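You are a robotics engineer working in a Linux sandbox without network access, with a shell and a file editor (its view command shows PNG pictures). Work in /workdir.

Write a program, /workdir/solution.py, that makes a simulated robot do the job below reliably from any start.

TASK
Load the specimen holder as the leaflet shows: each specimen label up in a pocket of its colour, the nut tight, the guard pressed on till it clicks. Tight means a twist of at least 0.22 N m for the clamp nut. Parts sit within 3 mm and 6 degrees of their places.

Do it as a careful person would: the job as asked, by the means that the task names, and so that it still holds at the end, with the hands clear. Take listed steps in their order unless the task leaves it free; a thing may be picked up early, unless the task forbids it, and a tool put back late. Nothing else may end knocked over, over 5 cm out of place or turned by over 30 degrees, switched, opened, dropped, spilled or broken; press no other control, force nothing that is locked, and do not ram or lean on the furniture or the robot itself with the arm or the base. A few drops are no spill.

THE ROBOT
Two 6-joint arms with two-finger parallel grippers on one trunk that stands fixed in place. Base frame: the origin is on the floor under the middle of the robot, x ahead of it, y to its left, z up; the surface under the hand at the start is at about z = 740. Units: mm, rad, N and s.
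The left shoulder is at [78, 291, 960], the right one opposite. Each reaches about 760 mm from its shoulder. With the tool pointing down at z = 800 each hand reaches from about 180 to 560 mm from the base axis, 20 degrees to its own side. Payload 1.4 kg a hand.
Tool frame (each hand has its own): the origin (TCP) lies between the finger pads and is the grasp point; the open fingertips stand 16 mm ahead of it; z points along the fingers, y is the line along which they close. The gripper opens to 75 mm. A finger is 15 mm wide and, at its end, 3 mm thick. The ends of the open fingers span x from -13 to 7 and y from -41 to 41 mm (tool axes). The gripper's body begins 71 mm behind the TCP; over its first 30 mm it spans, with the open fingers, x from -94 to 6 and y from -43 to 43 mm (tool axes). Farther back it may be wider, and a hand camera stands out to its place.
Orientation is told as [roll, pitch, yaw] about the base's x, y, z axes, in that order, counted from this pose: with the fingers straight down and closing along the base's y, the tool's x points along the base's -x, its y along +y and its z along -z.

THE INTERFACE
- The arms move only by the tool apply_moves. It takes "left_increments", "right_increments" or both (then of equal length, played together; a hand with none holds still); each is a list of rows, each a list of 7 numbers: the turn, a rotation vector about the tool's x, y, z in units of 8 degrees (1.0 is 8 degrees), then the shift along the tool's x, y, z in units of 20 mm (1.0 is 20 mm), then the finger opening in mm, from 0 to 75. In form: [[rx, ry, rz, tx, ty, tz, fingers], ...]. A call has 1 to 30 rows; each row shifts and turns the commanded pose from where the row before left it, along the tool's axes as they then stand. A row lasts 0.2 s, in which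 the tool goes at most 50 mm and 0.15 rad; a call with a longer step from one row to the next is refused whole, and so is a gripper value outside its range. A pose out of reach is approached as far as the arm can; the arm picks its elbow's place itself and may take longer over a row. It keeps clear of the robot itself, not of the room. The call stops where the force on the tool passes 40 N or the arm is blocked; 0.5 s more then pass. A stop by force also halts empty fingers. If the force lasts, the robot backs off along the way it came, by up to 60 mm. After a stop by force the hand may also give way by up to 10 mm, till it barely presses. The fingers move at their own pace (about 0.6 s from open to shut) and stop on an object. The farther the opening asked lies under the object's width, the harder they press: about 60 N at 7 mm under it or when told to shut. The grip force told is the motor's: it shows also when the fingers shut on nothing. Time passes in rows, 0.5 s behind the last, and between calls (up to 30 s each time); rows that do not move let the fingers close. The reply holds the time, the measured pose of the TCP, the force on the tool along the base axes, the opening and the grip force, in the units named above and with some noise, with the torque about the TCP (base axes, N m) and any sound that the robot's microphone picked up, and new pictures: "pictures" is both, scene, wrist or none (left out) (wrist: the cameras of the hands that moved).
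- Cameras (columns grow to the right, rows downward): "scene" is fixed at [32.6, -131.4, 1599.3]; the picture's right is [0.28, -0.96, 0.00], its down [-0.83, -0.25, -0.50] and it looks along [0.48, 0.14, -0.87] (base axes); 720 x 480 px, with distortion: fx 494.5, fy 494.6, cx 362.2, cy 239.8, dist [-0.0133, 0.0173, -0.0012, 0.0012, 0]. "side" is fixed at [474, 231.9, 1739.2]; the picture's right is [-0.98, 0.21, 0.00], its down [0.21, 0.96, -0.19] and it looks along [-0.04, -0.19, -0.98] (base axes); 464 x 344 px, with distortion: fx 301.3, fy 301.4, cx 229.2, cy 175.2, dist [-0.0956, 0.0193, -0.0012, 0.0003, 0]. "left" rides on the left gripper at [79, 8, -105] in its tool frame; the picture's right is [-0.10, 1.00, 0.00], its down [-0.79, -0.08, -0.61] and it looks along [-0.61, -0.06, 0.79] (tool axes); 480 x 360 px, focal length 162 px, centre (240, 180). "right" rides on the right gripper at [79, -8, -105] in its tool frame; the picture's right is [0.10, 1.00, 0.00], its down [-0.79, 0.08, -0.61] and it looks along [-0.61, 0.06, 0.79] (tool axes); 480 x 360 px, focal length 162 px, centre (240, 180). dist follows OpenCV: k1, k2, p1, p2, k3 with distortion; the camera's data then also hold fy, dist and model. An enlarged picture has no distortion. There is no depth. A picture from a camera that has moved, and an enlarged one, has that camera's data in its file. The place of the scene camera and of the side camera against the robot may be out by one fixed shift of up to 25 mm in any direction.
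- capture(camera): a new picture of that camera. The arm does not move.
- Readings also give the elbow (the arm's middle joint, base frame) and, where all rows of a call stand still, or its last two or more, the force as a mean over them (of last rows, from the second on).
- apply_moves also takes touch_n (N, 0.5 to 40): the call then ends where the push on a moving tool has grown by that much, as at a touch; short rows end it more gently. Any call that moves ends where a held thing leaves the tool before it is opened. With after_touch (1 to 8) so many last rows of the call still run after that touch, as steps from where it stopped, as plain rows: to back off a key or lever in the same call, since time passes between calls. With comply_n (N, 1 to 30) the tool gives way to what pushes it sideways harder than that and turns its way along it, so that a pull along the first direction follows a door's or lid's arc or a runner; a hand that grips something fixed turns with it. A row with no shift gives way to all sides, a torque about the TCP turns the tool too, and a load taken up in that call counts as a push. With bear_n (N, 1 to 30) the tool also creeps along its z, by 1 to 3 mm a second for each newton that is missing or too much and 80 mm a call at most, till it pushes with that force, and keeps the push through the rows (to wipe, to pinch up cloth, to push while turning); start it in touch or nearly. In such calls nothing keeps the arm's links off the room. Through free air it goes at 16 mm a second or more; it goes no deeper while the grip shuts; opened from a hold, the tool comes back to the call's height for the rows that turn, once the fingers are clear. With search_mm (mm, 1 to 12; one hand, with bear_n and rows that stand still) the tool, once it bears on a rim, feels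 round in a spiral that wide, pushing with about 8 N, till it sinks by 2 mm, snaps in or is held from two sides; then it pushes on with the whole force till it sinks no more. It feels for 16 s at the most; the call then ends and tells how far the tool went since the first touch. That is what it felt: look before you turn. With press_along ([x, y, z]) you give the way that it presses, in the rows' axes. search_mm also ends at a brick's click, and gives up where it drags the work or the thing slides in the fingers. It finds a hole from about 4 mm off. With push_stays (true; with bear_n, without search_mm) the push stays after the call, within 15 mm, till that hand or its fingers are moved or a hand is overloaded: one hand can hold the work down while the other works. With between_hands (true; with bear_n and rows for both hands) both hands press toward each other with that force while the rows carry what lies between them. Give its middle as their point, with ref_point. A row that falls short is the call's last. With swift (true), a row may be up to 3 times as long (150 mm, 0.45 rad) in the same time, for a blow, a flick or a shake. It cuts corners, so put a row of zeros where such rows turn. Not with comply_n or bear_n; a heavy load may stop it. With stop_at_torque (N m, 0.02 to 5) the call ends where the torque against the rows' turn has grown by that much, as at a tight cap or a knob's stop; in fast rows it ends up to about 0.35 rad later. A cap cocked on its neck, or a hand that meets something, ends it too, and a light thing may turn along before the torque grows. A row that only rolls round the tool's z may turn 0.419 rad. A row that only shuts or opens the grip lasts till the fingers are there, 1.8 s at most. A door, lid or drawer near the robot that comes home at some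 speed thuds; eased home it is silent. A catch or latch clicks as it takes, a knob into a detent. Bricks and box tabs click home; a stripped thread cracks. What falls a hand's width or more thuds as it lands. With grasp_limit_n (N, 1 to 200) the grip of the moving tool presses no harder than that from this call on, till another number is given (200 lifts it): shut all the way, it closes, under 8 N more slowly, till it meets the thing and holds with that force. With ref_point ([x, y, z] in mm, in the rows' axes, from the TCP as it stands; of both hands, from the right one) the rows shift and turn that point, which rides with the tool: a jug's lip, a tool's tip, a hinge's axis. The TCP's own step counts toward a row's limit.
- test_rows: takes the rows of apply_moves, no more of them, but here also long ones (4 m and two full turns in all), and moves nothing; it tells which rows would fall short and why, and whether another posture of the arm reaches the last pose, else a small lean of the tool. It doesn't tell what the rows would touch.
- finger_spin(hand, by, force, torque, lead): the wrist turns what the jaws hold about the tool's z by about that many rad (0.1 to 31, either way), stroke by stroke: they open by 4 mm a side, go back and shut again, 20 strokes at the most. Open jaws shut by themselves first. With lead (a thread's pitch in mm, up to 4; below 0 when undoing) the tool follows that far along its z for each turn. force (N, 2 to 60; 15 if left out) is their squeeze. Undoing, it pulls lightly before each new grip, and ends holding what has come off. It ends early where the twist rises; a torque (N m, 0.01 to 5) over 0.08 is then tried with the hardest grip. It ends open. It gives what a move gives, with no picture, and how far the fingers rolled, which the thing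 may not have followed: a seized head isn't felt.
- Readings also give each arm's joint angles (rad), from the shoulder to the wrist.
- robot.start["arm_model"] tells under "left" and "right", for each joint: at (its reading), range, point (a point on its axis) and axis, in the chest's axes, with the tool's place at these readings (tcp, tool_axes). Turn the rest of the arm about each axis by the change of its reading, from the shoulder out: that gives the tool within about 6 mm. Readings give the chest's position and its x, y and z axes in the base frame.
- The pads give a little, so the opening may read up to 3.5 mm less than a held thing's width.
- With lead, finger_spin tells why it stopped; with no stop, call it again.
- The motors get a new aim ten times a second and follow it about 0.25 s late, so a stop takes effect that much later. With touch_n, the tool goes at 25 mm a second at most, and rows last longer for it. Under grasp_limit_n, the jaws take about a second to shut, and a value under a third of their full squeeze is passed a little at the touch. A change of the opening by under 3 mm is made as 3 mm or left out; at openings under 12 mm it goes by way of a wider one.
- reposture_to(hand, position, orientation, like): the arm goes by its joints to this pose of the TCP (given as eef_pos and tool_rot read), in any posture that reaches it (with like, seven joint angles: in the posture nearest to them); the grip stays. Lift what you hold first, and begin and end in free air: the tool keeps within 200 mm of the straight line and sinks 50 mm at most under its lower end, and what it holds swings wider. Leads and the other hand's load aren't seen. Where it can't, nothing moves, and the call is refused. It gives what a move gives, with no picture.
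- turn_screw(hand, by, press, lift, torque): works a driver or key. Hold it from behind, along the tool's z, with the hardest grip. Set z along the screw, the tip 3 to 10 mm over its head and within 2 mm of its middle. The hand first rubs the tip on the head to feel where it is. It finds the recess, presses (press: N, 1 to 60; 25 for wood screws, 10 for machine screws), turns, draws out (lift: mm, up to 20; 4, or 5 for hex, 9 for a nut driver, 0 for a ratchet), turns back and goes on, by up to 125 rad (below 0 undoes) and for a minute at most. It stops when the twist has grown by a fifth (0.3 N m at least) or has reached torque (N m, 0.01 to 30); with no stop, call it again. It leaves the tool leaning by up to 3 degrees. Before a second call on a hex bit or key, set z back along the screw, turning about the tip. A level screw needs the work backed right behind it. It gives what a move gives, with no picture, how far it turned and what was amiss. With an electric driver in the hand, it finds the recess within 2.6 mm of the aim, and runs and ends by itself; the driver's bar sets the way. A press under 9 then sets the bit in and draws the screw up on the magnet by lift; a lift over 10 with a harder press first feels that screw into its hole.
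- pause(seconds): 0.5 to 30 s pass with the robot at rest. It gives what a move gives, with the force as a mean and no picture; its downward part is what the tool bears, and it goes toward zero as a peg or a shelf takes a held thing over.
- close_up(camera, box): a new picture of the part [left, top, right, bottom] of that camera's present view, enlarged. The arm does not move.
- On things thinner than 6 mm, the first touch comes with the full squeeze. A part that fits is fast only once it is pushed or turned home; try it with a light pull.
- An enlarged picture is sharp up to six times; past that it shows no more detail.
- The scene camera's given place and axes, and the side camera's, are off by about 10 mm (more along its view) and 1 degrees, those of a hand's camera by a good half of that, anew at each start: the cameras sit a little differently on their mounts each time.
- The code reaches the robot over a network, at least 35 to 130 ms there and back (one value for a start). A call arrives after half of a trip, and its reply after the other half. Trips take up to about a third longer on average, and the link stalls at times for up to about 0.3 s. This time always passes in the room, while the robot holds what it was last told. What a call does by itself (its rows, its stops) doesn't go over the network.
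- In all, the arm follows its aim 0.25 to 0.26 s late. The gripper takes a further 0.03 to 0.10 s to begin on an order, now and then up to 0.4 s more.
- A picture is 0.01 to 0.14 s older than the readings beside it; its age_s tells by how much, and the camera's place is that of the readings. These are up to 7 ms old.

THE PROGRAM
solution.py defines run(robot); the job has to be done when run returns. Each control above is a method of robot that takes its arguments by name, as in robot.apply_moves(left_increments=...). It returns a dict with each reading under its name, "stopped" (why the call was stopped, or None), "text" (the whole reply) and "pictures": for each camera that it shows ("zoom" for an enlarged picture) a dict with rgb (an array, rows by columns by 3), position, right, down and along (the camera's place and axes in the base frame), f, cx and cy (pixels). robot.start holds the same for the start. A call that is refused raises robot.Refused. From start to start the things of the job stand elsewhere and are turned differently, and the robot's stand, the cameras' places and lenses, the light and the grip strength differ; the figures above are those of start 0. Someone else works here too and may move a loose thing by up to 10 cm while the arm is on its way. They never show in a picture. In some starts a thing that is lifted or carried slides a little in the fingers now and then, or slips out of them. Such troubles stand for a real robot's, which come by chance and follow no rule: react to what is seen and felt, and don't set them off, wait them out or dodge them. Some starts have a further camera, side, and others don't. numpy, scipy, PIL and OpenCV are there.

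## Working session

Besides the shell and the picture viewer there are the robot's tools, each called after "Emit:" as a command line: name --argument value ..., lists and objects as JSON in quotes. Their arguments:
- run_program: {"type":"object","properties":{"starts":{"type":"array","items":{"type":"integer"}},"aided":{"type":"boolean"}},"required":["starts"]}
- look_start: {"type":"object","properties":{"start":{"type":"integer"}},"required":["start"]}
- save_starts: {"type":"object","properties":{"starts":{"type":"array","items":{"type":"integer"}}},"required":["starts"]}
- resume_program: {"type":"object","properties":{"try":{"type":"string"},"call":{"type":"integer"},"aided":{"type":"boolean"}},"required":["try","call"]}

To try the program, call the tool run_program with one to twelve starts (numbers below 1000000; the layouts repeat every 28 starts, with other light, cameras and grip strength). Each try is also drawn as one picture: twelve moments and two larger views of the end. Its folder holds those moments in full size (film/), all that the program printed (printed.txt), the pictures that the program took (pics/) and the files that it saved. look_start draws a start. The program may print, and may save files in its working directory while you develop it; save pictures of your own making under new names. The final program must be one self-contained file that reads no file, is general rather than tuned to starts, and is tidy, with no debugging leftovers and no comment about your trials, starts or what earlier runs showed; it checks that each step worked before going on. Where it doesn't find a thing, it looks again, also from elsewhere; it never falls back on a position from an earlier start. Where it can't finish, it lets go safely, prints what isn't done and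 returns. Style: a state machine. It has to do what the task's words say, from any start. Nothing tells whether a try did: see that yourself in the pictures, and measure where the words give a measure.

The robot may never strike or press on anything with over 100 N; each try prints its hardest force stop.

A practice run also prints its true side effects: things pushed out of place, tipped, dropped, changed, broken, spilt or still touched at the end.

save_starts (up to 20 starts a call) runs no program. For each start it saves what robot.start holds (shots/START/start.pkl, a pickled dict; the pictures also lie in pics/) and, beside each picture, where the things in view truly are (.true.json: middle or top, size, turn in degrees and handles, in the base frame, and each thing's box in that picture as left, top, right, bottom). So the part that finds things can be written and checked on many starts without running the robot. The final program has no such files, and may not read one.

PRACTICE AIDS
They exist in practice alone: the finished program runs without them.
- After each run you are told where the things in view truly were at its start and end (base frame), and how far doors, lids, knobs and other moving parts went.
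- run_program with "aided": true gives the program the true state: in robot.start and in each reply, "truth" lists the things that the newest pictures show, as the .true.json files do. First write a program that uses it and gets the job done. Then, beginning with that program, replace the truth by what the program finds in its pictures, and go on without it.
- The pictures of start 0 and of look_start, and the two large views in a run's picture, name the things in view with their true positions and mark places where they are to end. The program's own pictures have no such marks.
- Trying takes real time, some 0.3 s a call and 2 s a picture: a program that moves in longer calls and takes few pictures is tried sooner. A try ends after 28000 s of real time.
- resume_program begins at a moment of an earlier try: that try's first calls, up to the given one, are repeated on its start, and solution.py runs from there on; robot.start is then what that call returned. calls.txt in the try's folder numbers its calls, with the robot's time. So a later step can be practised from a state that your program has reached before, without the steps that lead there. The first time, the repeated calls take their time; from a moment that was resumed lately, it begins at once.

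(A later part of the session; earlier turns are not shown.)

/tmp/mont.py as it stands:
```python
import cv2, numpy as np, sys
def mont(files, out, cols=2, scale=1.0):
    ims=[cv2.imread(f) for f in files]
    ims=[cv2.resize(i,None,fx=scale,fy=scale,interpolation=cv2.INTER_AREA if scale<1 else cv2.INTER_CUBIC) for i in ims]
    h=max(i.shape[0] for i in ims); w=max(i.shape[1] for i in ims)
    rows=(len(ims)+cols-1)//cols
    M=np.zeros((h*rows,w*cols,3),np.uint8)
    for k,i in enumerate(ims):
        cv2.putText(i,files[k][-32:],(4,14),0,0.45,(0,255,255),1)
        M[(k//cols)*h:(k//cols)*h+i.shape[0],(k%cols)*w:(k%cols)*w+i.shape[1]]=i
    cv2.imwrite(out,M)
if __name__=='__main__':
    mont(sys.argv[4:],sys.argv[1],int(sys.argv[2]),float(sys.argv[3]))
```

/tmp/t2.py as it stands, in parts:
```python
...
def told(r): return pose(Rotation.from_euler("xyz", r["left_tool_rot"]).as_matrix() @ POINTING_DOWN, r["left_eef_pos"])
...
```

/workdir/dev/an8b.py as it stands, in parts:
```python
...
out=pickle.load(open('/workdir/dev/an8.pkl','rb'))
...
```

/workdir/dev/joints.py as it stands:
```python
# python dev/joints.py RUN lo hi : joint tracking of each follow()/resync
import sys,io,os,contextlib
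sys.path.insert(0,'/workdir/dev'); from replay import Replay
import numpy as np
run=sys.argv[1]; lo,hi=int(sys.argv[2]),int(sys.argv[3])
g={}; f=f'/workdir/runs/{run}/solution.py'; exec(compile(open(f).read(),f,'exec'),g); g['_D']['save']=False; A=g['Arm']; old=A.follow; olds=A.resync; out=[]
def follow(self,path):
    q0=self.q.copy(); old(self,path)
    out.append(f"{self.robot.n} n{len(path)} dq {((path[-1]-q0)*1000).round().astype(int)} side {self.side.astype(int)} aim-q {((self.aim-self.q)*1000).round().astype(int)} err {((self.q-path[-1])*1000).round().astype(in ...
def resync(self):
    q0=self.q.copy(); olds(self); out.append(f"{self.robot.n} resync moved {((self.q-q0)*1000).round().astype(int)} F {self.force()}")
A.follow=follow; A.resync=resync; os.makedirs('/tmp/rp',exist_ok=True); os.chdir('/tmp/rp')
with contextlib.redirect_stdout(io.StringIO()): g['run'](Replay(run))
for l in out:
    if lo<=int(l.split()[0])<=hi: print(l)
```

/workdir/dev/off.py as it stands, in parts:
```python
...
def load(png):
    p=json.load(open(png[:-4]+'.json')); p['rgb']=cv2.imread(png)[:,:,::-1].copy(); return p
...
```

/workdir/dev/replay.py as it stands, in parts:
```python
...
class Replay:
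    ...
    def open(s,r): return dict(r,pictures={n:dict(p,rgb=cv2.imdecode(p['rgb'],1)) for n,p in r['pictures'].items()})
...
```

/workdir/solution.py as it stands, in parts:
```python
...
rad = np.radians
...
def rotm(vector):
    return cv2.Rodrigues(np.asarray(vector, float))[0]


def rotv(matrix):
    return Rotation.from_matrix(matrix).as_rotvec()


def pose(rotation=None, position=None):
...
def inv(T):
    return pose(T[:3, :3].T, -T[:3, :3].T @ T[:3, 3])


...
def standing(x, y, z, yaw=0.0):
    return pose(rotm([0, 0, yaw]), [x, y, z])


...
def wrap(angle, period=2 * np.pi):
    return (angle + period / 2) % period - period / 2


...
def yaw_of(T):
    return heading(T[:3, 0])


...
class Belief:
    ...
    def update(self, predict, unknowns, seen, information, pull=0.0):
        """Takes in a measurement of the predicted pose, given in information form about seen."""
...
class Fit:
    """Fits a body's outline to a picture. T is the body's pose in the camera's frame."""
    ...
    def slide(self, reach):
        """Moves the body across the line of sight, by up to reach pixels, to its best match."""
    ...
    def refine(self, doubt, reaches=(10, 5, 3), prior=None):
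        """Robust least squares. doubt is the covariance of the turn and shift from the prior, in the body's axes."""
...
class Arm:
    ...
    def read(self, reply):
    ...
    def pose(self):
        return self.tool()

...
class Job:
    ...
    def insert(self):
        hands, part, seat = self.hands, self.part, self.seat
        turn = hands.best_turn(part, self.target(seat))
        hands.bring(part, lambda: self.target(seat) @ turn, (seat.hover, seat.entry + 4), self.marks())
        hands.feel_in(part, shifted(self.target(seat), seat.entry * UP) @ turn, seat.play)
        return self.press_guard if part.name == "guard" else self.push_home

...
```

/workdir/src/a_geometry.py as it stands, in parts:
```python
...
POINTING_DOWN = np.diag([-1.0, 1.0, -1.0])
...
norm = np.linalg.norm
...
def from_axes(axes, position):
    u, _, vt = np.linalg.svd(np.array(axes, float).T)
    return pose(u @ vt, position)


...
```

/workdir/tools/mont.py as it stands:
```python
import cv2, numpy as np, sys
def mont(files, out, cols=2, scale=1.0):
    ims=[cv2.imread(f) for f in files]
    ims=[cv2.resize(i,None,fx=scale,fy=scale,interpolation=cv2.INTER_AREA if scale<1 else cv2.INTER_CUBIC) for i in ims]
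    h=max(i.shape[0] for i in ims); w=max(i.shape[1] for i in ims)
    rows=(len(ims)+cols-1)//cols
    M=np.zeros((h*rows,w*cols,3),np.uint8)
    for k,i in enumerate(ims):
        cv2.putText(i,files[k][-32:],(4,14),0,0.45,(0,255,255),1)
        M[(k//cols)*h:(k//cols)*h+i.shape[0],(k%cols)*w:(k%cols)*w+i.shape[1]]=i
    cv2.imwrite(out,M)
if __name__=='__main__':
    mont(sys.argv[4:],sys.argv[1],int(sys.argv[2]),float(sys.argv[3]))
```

```bash
cd /workdir && grep -v "^PART" runs/024_start0/log.txt | cut -c1-150 | head -90
```

```text
== survey [0] t 0
  [9] fingers left sup 0.97 mount [  82.1   10.  -107.3] turn [ 0.2 -0.4 -0.1]
  [13] fingers right sup 0.97 mount [  69.6   -1.8 -101.8] turn [ 0.2  0.3 -0.6]
== search [13] t 26
pins [[0.0, 1.3]] missing []
PICK disc [740.4 155.5] left grip (26, 22) tilt 50 az 350 cost 10.6 final True t 26
  [16] disc: sup 0.93 n 255 chi 21 moved [13.3 -1.9 20.4]
  [18] disc: sup 0.11 n 256 NOT FOUND
Trouble: the disc is not where it was
== recover [18] t 43
== search [20] t 46
== search [22] t 48
== search [25] t 55
PICK disc [741.7 156.3] left grip (26, 22) tilt 50 az 350 cost 17.1 final True t 55
  [27] disc: sup 0.13 n 257 NOT FOUND
Trouble: the disc is not where it was
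== recover [27] t 67
== search [29] t 70
== search [31] t 73
== search [34] t 79
PICK disc [741.9 155.9] left grip (26, 22) tilt 55 az 10 cost 21.2 final True t 79
  [36] disc: sup 0.14 n 258 NOT FOUND
Trouble: the disc is not where it was
== recover [36] t 91
== search [38] t 95
== search [40] t 98
== search [43] t 104
PICK disc [741.5 155.7] left grip (8, 53) tilt 60 az 320 cost 23.7 final True t 104
  [45] disc: sup 0.94 n 156 chi 12 moved [-4.9  1.6 -8.6]
  [47] disc: sup 0.96 n 250 chi 2 moved [-1.3 -0.1 -1.5]
  [48] settle [-2.7  1.6 -5. ] 1.1deg -> [ 0.2 -0.1 -4.1] 0.6deg in 1
  [51] settle [-1.3 -0.2 -7. ] 0.7deg -> [-0.5 -0.4 -1.8] 0.1deg in 2
  [54] plate: sup 0.67 n 43 chi 1 moved [-0.1 -1.4  1.9]
  [54] disc(held): sup 0.78 n 249 chi 0 moved [-0.1 -0.1  0.4]
  [56] plate: sup 0.79 n 38 chi 2 moved [-0.9  0.1 -1.4]
  [56] disc(held): sup 0.74 n 249 chi 0 moved [-0.   0.1  0. ]
  [58] settle [-0.6 -1.7  5.1] 0.3deg -> [-0.4  0.2  2. ] 0.5deg in 2
  [59] pressed (): off [ 2.7 -3.5  7.9] lean 1.0 F [-0.6 -0.7 -0.2]
  [60] pressed (): off [ 2.2 -3.3  7.8] lean 0.8 F [ 0.1 -0.9 -0.4]
  [61] pressed (): off [ 0.3 -1.8  6. ] lean 0.5 F [-2.6  0.8  0.5]
  [62] pressed (): off [ 1.1 -2.7  6.6] lean 0.7 F [-0.4 -0.4 -0.4]
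  [63] pressed (): off [ 1.  -2.1  6.2] lean 0.7 F [-1.6  0.3 -0.4]
  [64] pressed (): off [ 3.6 -2.8  7.9] lean 1.0 F [-0.4 -0.5 -0.5]
  [65] pressed (): off [ 2.8 -0.9  6.4] lean 0.5 F [-0.8  0.4 -0.2]
  [66] pressed (): off [ 2.2 -0.2  5.7] lean 0.4 F [-0.3  0.4 -0.2]
  [67] pressed (): off [ 2.1 -0.3  5.8] lean 0.4 F [-1.4  1.2 -0.4]
  [68] pressed (): off [ 3.2 -1.   7.1] lean 0.6 F [ 0.1  0.6 -0.4]
  [69] pressed (): off [ 2.  -0.2  6.2] lean 0.5 F [-0.5  0.9 -0.3]
  [70] pressed (): off [ 3.3 -0.8  6.9] lean 0.7 F [ 0.6 -0.2 -0.8]
  [71] pressed (): off [ 2.3 -0.1  6.1] lean 0.3 F [-0.3  1.  -1.1]
  [72] pressed (): off [ 2.1 -0.   5.9] lean 0.4 F [-1.3  0.9 -1.2]
Trouble: the disc does not go in
== recover [72] t 194
  [74] stopped: stopped in row 7 (left hand): the arm was blocked; the commanded pose is now the measured one
Trouble: the left arm was stopped: stopped in row 7 (left hand): the arm was blocked; the commanded pose is now the measured one
== recover [74] t 197
  [75] stopped: stopped in row 3 (left hand): the arm was blocked; the commanded pose is now the measured one
  [76] stopped: stopped in row 8 (left hand): the arm was blocked; the commanded pose is now the measured one
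Trouble: the left arm was stopped: stopped in row 8 (left hand): the arm was blocked; the commanded pose is now the measured one
== recover [76] t 202
  [77] stopped: stopped in row 3 (left hand): the arm was blocked; the commanded pose is now the measured one
  [78] stopped: stopped in row 9 (left hand): the arm was blocked; the commanded pose is now the measured one
Trouble: the left arm was stopped: stopped in row 9 (left hand): the arm was blocked; the commanded pose is now the measured one
== recover [78] t 206
  [80] stopped: stopped in row 8 (left hand): the arm was blocked; the commanded pose is now the measured one
Trouble: the left arm was stopped: stopped in row 8 (left hand): the arm was blocked; the commanded pose is now the measured one
== recover [80] t 210
  [81] stopped: stopped in row 3 (left hand): the arm was blocked; the commanded pose is now the measured one
  [82] stopped: stopped in row 9 (left hand): the arm was blocked; the commanded pose is now the measured one
Trouble: the left arm was stopped: stopped in row 9 (left hand): the arm was blocked; the commanded pose is now the measured one
== recover [82] t 215
  [84] stopped: stopped in row 8 (left hand): the arm was blocked; the commanded pose is now the measured one
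Trouble: the left arm was stopped: stopped in row 8 (left hand): the arm was blocked; the commanded pose is now the measured one
== recover [84] t 219
  [86] stopped: stopped in row 8 (left hand): the arm was blocked; the commanded pose is now the measured one
Trouble: the left arm was stopped: stopped in row 8 (left hand): the arm was blocked; the commanded pose is now the measured one
== recover [86] t 222
  [88] stopped: stopped in row 8 (left hand): the arm was blocked; the commanded pose is now the measured one
Trouble: the left arm was stopped: stopped in row 8 (left hand): the arm was blocked; the commanded pose is now the measured one
Not done: disc, black, black, green, green, red, red, pressure plate, nut, guard
```

View /workdir/runs/024_start0/film.png

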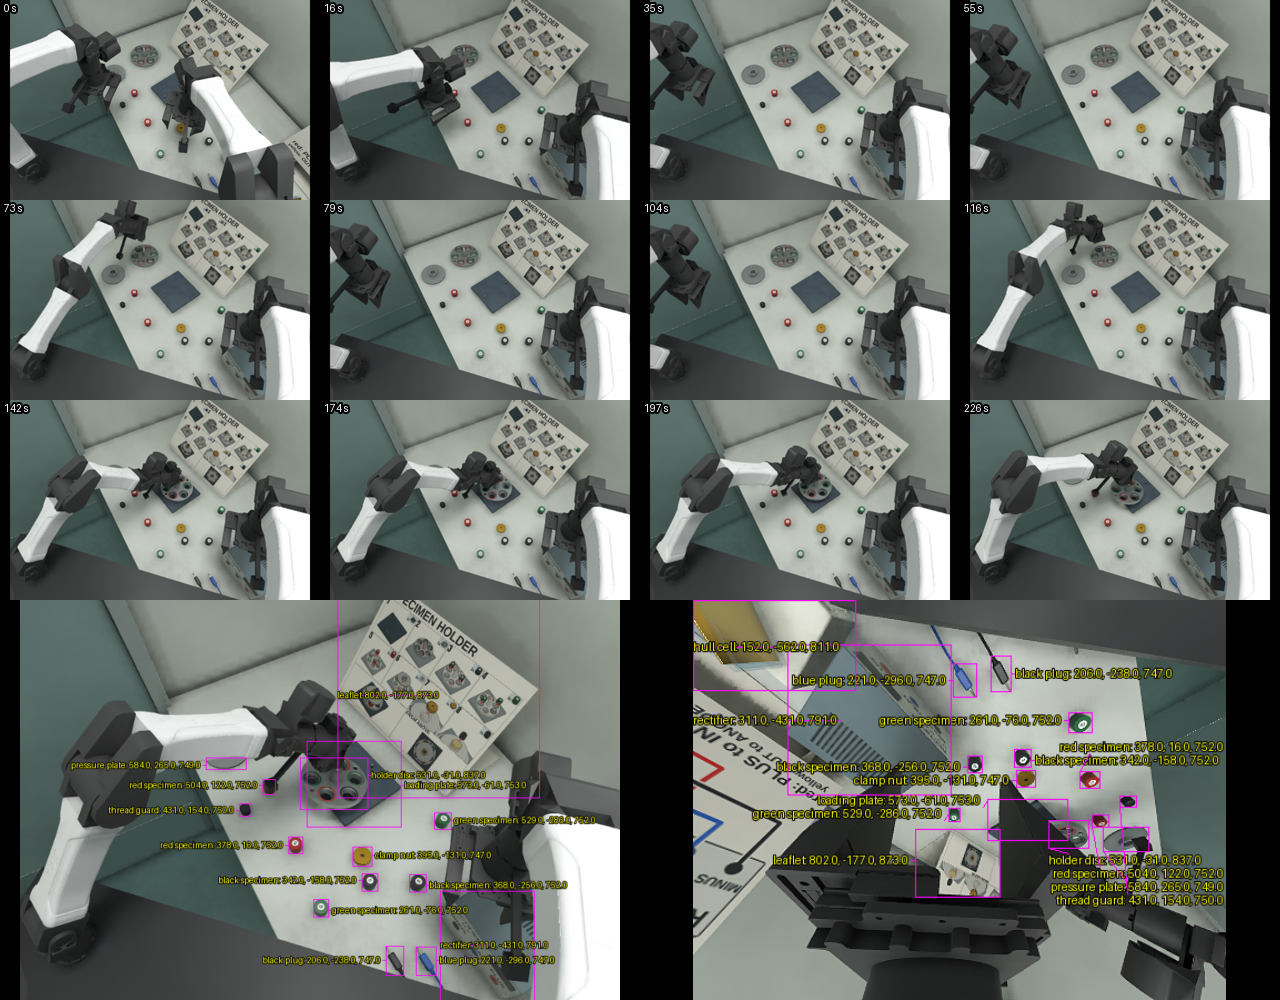

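```bash
cd /workdir && python tools/mont.py /tmp/m.png 3 0.75 runs/024_start0/o016.jpg runs/024_start0/o018.jpg runs/024_start0/o027.jpg runs/024_start0/o045.jpg runs/024_start0/o054.jpg runs/024_start0/o056.jpg; python - <<'E'
import pickle,numpy as np
L=pickle.load(open('/workdir/runs/024_start0/rec.pkl','rb'))
for i in [15,17,26,44,46,52,53,55,58,59,60,72,73,74,75,76]:
    n,k,r=L[i]
    lines=[l for l in r['text'].split('\n') if not l.startswith(('left_','right_','chest','left joints','t:'))]
    print(i,n,len(k.get('left_increments',[])),r['left_eef_pos'],r['left_joint angles'],r.get('left_mean force'),' | '.join(lines)[:200])
E
python dev/joints.py 024_start0 14 80
```

```text
15 apply_moves 24 [734.1, 151.9, 851.4] [0.222, 1.274, 0.0, 0.564, 0.377, 1.593, 0.009] [-11.87, 3.0, -0.02] 
17 apply_moves 7 [743.0, 146.0, 830.9] [0.225, 1.328, 0.0, 0.56, 0.288, 1.583, 0.005] [-7.53, 2.0, 1.31] 
26 apply_moves 25 [736.1, 151.7, 857.8] [0.22, 1.272, 0.0, 0.548, 0.384, 1.585, 0.0] [-11.46, 3.14, -0.08] 
44 apply_moves 25 [739.1, 155.3, 886.8] [0.11, 1.204, 0.0, 0.672, 0.234, 1.054, -0.344] [-11.95, 1.54, -0.01] 
46 apply_moves 9 [734.4, 153.7, 837.0] [0.113, 1.255, 0.0, 0.752, 0.131, 1.051, -0.353] [-1.42, 0.78, 2.59] 
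52 apply_moves 1 [737.8, 151.9, 820.7] [0.117, 1.279, 0.0, 0.789, 0.038, 1.061, -0.346] [10.45, -0.48, -1.12] 
53 apply_moves 20 [561.5, -66.8, 867.8] [0.597, 0.806, 0.0, 1.534, -0.297, 1.412, -0.115] [8.19, -5.39, -7.36] 
55 apply_moves 7 [565.3, -66.3, 856.5] [0.595, 0.836, 0.0, 1.548, -0.36, 1.421, -0.108] [0.23, -0.51, -1.32] 
58 apply_moves 7 [566.4, -63.9, 853.4] [0.593, 0.841, 0.0, 1.55, -0.361, 1.429, -0.11] [-1.77, 0.34, -1.46] 
59 apply_moves 10 [568.9, -66.2, 847.7] [0.59, 0.864, 0.0, 1.546, -0.401, 1.415, -0.11] [-0.64, -0.67, -0.21] 
60 apply_moves 19 [568.7, -66.0, 847.5] [0.59, 0.864, 0.0, 1.543, -0.393, 1.412, -0.11] [0.08, -0.93, -0.43] 
72 apply_moves 16 [566.4, -65.7, 847.1] [0.592, 0.857, 0.0, 1.555, -0.394, 1.417, -0.105] [-1.33, 0.92, -1.17] 
73 apply_moves 2 [567.7, -64.0, 849.4] [0.588, 0.853, 0.0, 1.555, -0.393, 1.417, -0.106] None 
74 apply_moves 7 [563.5, -62.0, 872.1] [0.588, 0.796, 0.0, 1.522, -0.258, 1.415, -0.105] [-0.37, 0.04, -8.7] stops so far: 1 | stopped in row 7 (left hand): the arm was blocked; the commanded pose is now the measured one
75 apply_moves 3 [557.9, -58.1, 862.5] [0.588, 0.796, 0.0, 1.527, -0.225, 1.414, -0.103] None stops so far: 2 | stopped in row 3 (left hand): the arm was blocked; the commanded pose is now the measured one
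76 apply_moves 8 [558.2, -57.8, 887.3] [0.588, 0.75, 0.0, 1.506, -0.162, 1.414, -0.105] [0.66, -0.28, -8.05] stops so far: 3 | stopped in row 8 (left hand): the arm was blocked; the commanded pose is now the measured one
14 n10 dq [-594 -357  184  231   61    5] side [-1 -1 -1  1  1 -1] aim-q [ -2 -13 -21  16  14 -16] err [-4 -9  6  3  1 -2] F [ 0.3  0.4 -2.5]
15 n21 dq [  221  1450 -1396  -923    30    31] side [ 1  1 -1  1 -1 -1] aim-q [   8   64 -101   62  -12   -9] err [ -3 -33  80 -39   1  -2] F [-11.9   3.   -0. ]
17 n4 dq [  4  72 -50 -70 -13  -6] side [ 1  1 -1 -1 -1 -1] aim-q [  8  50 -68   3 -14 -13] err [  0 -17  46 -20   3   3] F [-7.5  2.   1.3]
20 n4 dq [  0 -25 -69  94   0   0] side [ 0 -1 -1  1  0  0] aim-q [ 5  0  3  6 -3  0] err [ -1 -48 -27  19   1   0] F [-7.5  1.8 -1.1]
21 n6 dq [  0 -58 105 -48   0   0] side [ 0 -1  1 -1  0  0] aim-q [  5 -43  14 -22  -2   1] err [ 0 -4  3  6 -1 -1] F [12.5 -3.  -0.3]
23 n21 dq [ -205 -1383  1344   968   -38   -17] side [-1 -1  1  1 -1 -1] aim-q [ -8  -9  12  21 -13 -11] err [  6 -10   3   1   1   0] F [ 3.3 -1.5  1.2]
26 n21 dq [  195  1457 -1384  -946    37    12] side [ 1  1 -1  1 -1 -1] aim-q [  7  27 -36  30 -15 -12] err [-1  7 15 -9  3  1] F [-11.5   3.1  -0.1]
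29 n4 dq [   0   19 -112   93    0    0] side [ 0  1 -1  1  0  0] aim-q [   3   33 -104   30   -2    0] err [-1 -3 76 -5 -2 -1] F [-15.1   3.7  -1. ]
30 n7 dq [  0 -98  92   6   0   0] side [ 0 -1  1 -1  0  0] aim-q [  2 -34  47 -37  -3   1] err [  0 -16 -37  22   1  -1] F [ 9.8 -2.2  0.7]
32 n20 dq [ -198 -1347  1372   833   -35   -11] side [-1 -1  1  1 -1 -1] aim-q [ -1 -15  19  18 -14  -5] err [-1 -2 -4  6  1 -7] F [ 3.4 -1.4  1.8]
35 n21 dq [  272  1465 -1360 -1017   375   268] side [ 1  1 -1  1  1  1] aim-q [  7  30 -30  22  17  15] err [-1  3  7  2 -5 -2] F [-11.4   3.9   0.1]
38 n5 dq [   0    9 -137  128    0    0] side [ 0  1 -1  1  0  0] aim-q [  2  39 -86  34   3   2] err [  0  -8  59 -12  -1   1] F [-12.1   3.9  -0.5]
39 n7 dq [   1 -104  114  -10    1    1] side [ 1 -1  1 -1  1  1] aim-q [  8 -42  21 -34  16  13] err [-1 -3 -7 17 -1  1] F [11.9 -3.3 -0.1]
41 n20 dq [ -270 -1373  1335   870  -369  -259] side [-1 -1  1  1 -1 -1] aim-q [ -2 -15  13  23 -14  -3] err [ 0 -1  4  1  1 -8] F [ 3.4 -1.2  1.8]
44 n21 dq [   87  1383 -1254 -1099  -506  -335] side [ 1  1 -1  1 -1 -1] aim-q [  5  32 -37  31 -19 -18] err [ 1  0 12 -7  6  7] F [-11.9   1.5  -0. ]
46 n6 dq [   5   49   74 -111    0   -6] side [ 1  1  1 -1 -1 -1] aim-q [  8  31   6 -27 -14 -10] err [-2  1  6  9 -5 -3] F [-1.4  0.8  2.6]
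48 n1 dq [  0   0   0 -19  -6   2] side [ 1  1  1 -1 -1  1] aim-q [  8  26   8 -17 -15   9] err [ 0  6 -2 -6 -1  4] F [-2.4  0.7  2.2]
49 n5 dq [  3  25  24 -50  12   0] side [ 1  1  1 -1  1  1] aim-q [  7  17  22 -27   9   8] err [  0  15 -11   6   3   1] F [1.2 0.8 1.7]
50 n1 dq [  0 -10   0   0   0   0] side [ 1 -1  1 -1  1  1] aim-q [  7 -43   2  -8   7   8] err [  0  -8  20 -18   2   0] F [10.  -0.2 -3. ]
51 n1 dq [ 0  0  0 -6  0  0] side [ 1 -1  1 -1  1  1] aim-q [  6 -41  -1 -28   6   8] err [ 0 -2  2  5  1  0] F [ 5.5 -0.1 -2.6]
53 n16 dq [ 473 -476  744 -342  351  231] side [ 1 -1  1 -1  1  1] aim-q [  -1  -79   -8 -117    8   12] err [7 3 1 7 1 0] F [ 8.2 -5.4 -7.4]
55 n3 dq [ -5  37  11 -68   4   6] side [-1  1  1 -1  1  1] aim-q [  -9    0   -9 -119    4   11] err [ 2 -7  2  5  4  1] F [ 0.2 -0.5 -1.3]
57 n1 dq [0 6 0 0 9 0] side [-1  1  1 -1  1  1] aim-q [  -8   -1   -9 -117    8   10] err [-1 -1  0 -2 -1  0] F [-1.   0.4 -1.6]
58 n1 dq [ 0  0  0  0  0 -3] side [-1  1  1 -1  1 -1] aim-q [  -7   -1  -11 -117    7  -12] err [-1  0  1  0  2  1] F [-1.8  0.3 -1.5]
```

View /tmp/m.png

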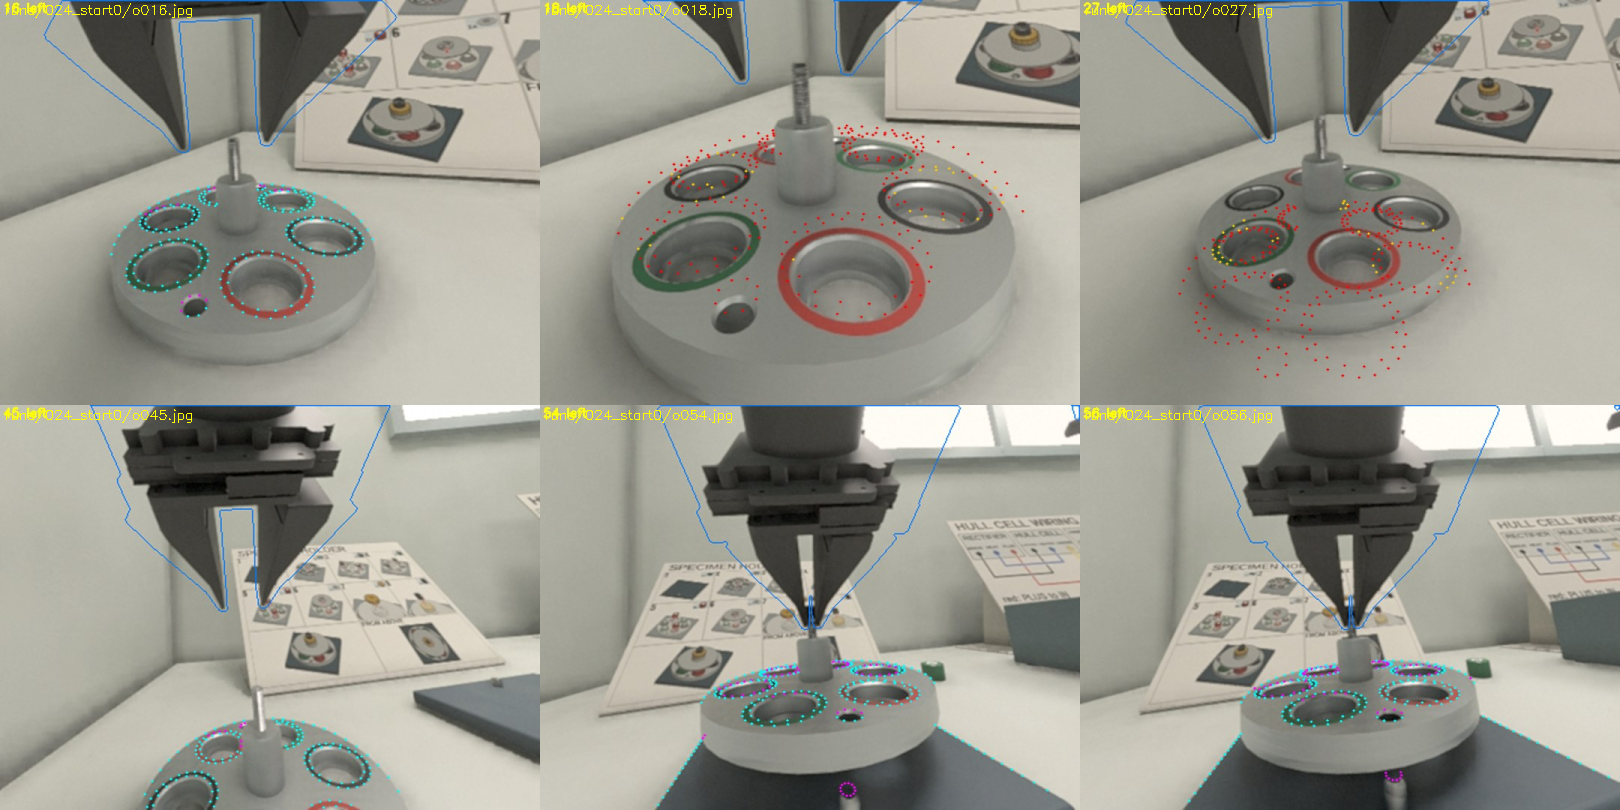

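```bash
cd /workdir && cat dev/an8b.py; cat > /tmp/t4.py <<'E'
import sys,io,os,contextlib,pickle
sys.path.insert(0,'/workdir/dev'); from replay import Replay
import numpy as np
run='024_start0'
g={}; f=f'/workdir/runs/{run}/solution.py'; exec(compile(open(f).read(),f,'exec'),g); g['_D']['save']=False; W=g['World']; old=W.measure; out=[]
def measure(self,view,part,*a,**k):
    arm=view.camera.arm; E=g['inv'](view.camera.pose())@part.pose()
    r=old(self,view,part,*a,**k)
    if part.name=='disc' and not part.held: out.append((self.robot.n,view,E,g['inv'](view.camera.pose())@part.pose(),arm.q.copy(),arm.offsets.value.copy(),arm.base.value[:3,3].copy()))
    return r
W.measure=measure; os.makedirs('/tmp/rp',exist_ok=True); os.chdir('/tmp/rp')
with contextlib.redirect_stdout(io.StringIO()): g['run'](Replay(run))
globals().update({k:v for k,v in g.items() if k not in('run','out')})
truth=standing(743,151,740,rad(-124-90))
for n,v,E,P,q,off,base in out:
    best=None
    for a in np.arange(-0.2,0.21,0.05):
        T=pose(rotm([a,0,0]))@E
        fit=Fit(v,disc_shape,T).slide(60).refine(np.diag([.08,.08,.08,15,15,15])**2,(25,12,6,4,3))
        if best is None or fit.support>best.support: best=fit
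    tr=truth if abs(wrap(yaw_of(v.told@best.T)-yaw_of(truth)))<1.6 else truth@standing(0,0,0,np.pi)
    C=tr@inv(best.T); e=lambda A,B:(np.degrees(rotv(A[:3,:3]@B[:3,:3].T)),A[:3,3]-B[:3,3])
    print(n,'sup %.2f'%best.support,'q',q.round(2).tolist(),'true-told',*e(C,v.told),'| fit-expected',*e(best.T,E),'| fit-post',*e(best.T,P),'off',np.degrees(off))
E
python /tmp/t4.py
```

```text
exec(open('/workdir/dev/off.py').read())
sys.path.insert(0,'/workdir/dev'); import kin
out=pickle.load(open('/workdir/dev/an8.pkl','rb'))
def grav(ch,q):
    T,J,pt=ch.fk(q,True); ax=J[3:].T
    W=T[:3,3]+T[:3,:3]@[-30,0,-110]
    ms=[(1,(pt[1]+pt[2])/2,1.3),(2,(pt[2]+pt[3])/2,0.9),(3,pt[4],0.45),(4,pt[5],0.4),(5,W,0.8)]
    tau=np.zeros(6)
    for j in range(6):
        for i,c,m in ms:
            if i>=j: tau[j]+=np.cross(c-pt[j],[0,0,-9.81*m])@ax[j]/1000
    return tau
def gn(f,n):
    x=np.zeros(n)
    for it in range(6):
        r=f(x)
        if it<2: J=np.stack([(f(x+1e-5*e)-r)/1e-5 for e in np.eye(n)],1)
        w=1/(1+(r/2)**2) if it>1 else np.ones(len(r)); w[-n:]=1
        x=x-np.linalg.solve(J.T@(J*w[:,None]),J.T@(w*r))
    return x
for (s,h),(res,M) in out.items():
    S=pickle.load(open(f'/workdir/shots/{s}/start.pkl','rb')); ch=kin.Chain(S,h)
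    for i,r in enumerate(res): r['dir']=np.sign(r['q']-res[i-1]['q']) if i else np.zeros(6); r['tau']=grav(ch,r['q'])
    res=[r for r in res if r['support']>0.65]
    print('=====',s,h,'mount',M[:3,3],'tau mean',np.mean([r['tau'] for r in res],0),'sd',np.std([r['tau'] for r in res],0))
    def model(x,r,use):
        q=r['q']+x[:6]+use[0]*x[12:18]*r['tau']+use[1]*x[18:24]*r['dir']+use[3]*x[30:36]*np.tanh(r['tau']/0.1)+use[4]*x[36:42]*(r['q']-ch.q0)
        B=turned(np.eye(4),use[2]*x[24:27],ch.pt[0]); B[:3,3]+=use[2]*100*x[27:30]
        return B@ch.fk(q)@M@pose(rotm(x[6:9]),100*x[9:12])
    def resid(x,use,raw=False):
        o=[]
        for r in res:
            C=model(x,r,use); D=r['true']@inv(C); X=carry(C,[0,0,130])
            o.append(np.r_[np.degrees(rotv(D[:3,:3])),carry(D,X)-X])
        o=np.array(o)
        return o if raw else np.r_[(o/[.2,.2,.2,1,1,1]).ravel(),x/0.05]
    for name,use in (('off+mount',[0,0,0,0,0]),('+sag',[1,0,0,0,0]),('+sag+dir',[1,1,0,0,0]),('+sag+base',[1,0,1,0,0]),('+sag+gsign',[1,0,0,1,0]),('+sag+scale',[1,0,0,0,1]),('all',[1,1,1,1,1])):
        x=gn(lambda x:resid(x,use),42); e=resid(x,use,True)
        print(name.ljust(11),'rms',1.48*np.median(np.abs(e),0),'off',np.degrees(x[:6]).round(1),'mnt',np.degrees(x[6:9]).round(1),(100*x[9:12]).round(1))
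    print('   sag deg/Nm',np.degrees(x[12:18]),'dir',np.degrees(x[18:24]),'\n   base',np.degrees(x[24:27]),100*x[27:30],'gsign',np.degrees(x[30:36]),'scale%',100*x[36:42])
    if h=='right' and s==0: print(e[::2].T.round(1))
16 sup 0.95 q [0.22, 1.27, 0.56, 0.38, 1.59, 0.01] true-told [0.5 6.2 0.6] [-13.9   9.4 -15.5] | fit-expected [-2.5  0.5  0.5] [ 2.8 21.3 12. ] | fit-post [-0.3  0.3  0.5] [ 0.  -0.   0.4] off [-0.2  0.8 -0.9  4.   1.8  1.2]
18 sup 0.96 q [0.22, 1.33, 0.56, 0.29, 1.58, 0.0] true-told [0.1 4.1 0.6] [-8.6  8.1 -5.2] | fit-expected [1.6 0.5 0.4] [ -1.1 -15.7  -7.2] | fit-post [1.6 0.5 0.4] [ -1.1 -15.7  -7.2] off [-0.2  0.8 -0.9  4.   1.8  1.2]
27 sup 0.94 q [0.22, 1.27, 0.55, 0.38, 1.59, 0.0] true-told [0.9 8.2 0.6] [-19.8  10.5 -25.1] | fit-expected [-3.5  0.2  0.4] [ 1.4 23.4 14.2] | fit-post [-3.5  0.2  0.4] [ 1.4 23.4 14.2] off [-0.2  0.7 -0.7  3.5  1.4  1.4]
36 sup 0.93 q [0.29, 1.29, 0.55, 0.33, 1.92, 0.25] true-told [1.2 6.9 0.2] [-16.2  10.5 -22.4] | fit-expected [-2.8  0.6 -0.9] [-3.2 17.9 10.3] | fit-post [-2.8  0.6 -0.9] [-3.2 17.9 10.3] off [-0.2  0.8 -0.7  3.5  1.2  1.4]
45 sup 0.94 q [0.11, 1.2, 0.67, 0.23, 1.05, -0.34] true-told [-0.4  4.4  0.6] [-5.8  7.8 -9. ] | fit-expected [ 1.1 -0.1 -0.4] [-3.  -8.1 -5.8] | fit-post [ 0.1 -0.1  0.1] [-0.1 -0.5  0.1] off [-0.2  0.7 -0.6  3.6  0.8  1.3]
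47 sup 0.96 q [0.11, 1.25, 0.75, 0.13, 1.05, -0.35] true-told [-0.2  4.6  0.5] [-4.3  7.8 -6.8] | fit-expected [-0.1  0.1  0.2] [-1.1 -1.4 -1. ] | fit-post [-0.2  0.   0.2] [-0.1 -0.   0. ] off [-0.2  0.7 -0.7  3.8  0.8  1.3]
```

```bash
cd /workdir && cat > /tmp/t5.py <<'E'
import pickle,numpy as np,sys
exec(open('/workdir/src/a_geometry.py').read())
np.set_printoptions(precision=1,suppress=True)
L=pickle.load(open(f'/workdir/runs/{sys.argv[1]}/rec.pkl','rb'))
def told(r,h): return pose(Rotation.from_euler("xyz", r[h+"_tool_rot"]).as_matrix() @ POINTING_DOWN, r[h+"_eef_pos"])
def cam(p): return from_axes([p['right'],p['down'],p['along']],p['position'])
M={h:inv(told(L[0][2],h))@cam(L[0][2]['pictures'][h]) for h in('left','right')}
last=None
for i,(n,k,r) in enumerate(L):
    if 'left_eef_pos' in r: last=r
    if n=='close_up' and k['camera'] in M:
        h=k['camera']; p=r['pictures']['zoom']; A=told(last,h)@M[h]; B=cam(p)
        d=B[:3,3]-A[:3,3]
        if i<60 or norm(d)>1: print(i,h,'cam pos diff',d,'age',p.get('age_s'),'rot',np.degrees(rotv(B[:3,:3]@A[:3,:3].T)),'q3',last[h+'_joint angles'][3],[x for x in r if x not in('pictures','text')])
E
python /tmp/t5.py 024_start0
```

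```text
9 left cam pos diff [-0.4 -0.2  0.2] age 0.051 rot [ 0.1 -0.   0. ] q3 1.667 ['stopped', '2.45 times; it has an f, cx and cy of its own']
13 right cam pos diff [ 0.5 -0.1  0.1] age 0.032 rot [ 0.   0.  -0.1] q3 1.651 ['stopped', '2.43 times; it has an f, cx and cy of its own']
16 left cam pos diff [-0.2 -0.1  0.3] age 0.022 rot [-0.1 -0.  -0. ] q3 0.564 ['stopped', '1.42 times; it has an f, cx and cy of its own']
18 left cam pos diff [-0.2 -0.1  0.4] age 0.023 rot [-0.1  0.1 -0. ] q3 0.56 ['stopped', '1.80 times; it has an f, cx and cy of its own']
27 left cam pos diff [ 0.3 -0.   1.7] age 0.052 rot [-0.1 -0.1 -0.1] q3 0.548 ['stopped', '1.47 times; it has an f, cx and cy of its own']
36 left cam pos diff [ 0.2 -0.2  1. ] age 0.025 rot [-0.1 -0.1 -0. ] q3 0.553 ['stopped', '1.22 times; it has an f, cx and cy of its own']
45 left cam pos diff [ 0.3 -0.4  2.4] age 0.029 rot [-0.1 -0.3 -0. ] q3 0.672 ['stopped', '1.11 times; it has an f, cx and cy of its own']
47 left cam pos diff [-0.7 -0.3  0.7] age 0.036 rot [-0.1  0.1 -0. ] q3 0.752 ['stopped', '1.85 times; it has an f, cx and cy of its own']
54 left cam pos diff [-0.7 -0.2  0.7] age 0.045 rot [-0.   0.1 -0.1] q3 1.534 ['stopped', '1.00 times; it has an f, cx and cy of its own']
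56 left cam pos diff [-0.7 -0.3  0.8] age 0.022 rot [-0.1  0.1 -0. ] q3 1.548 ['stopped', '1.00 times; it has an f, cx and cy of its own']
```

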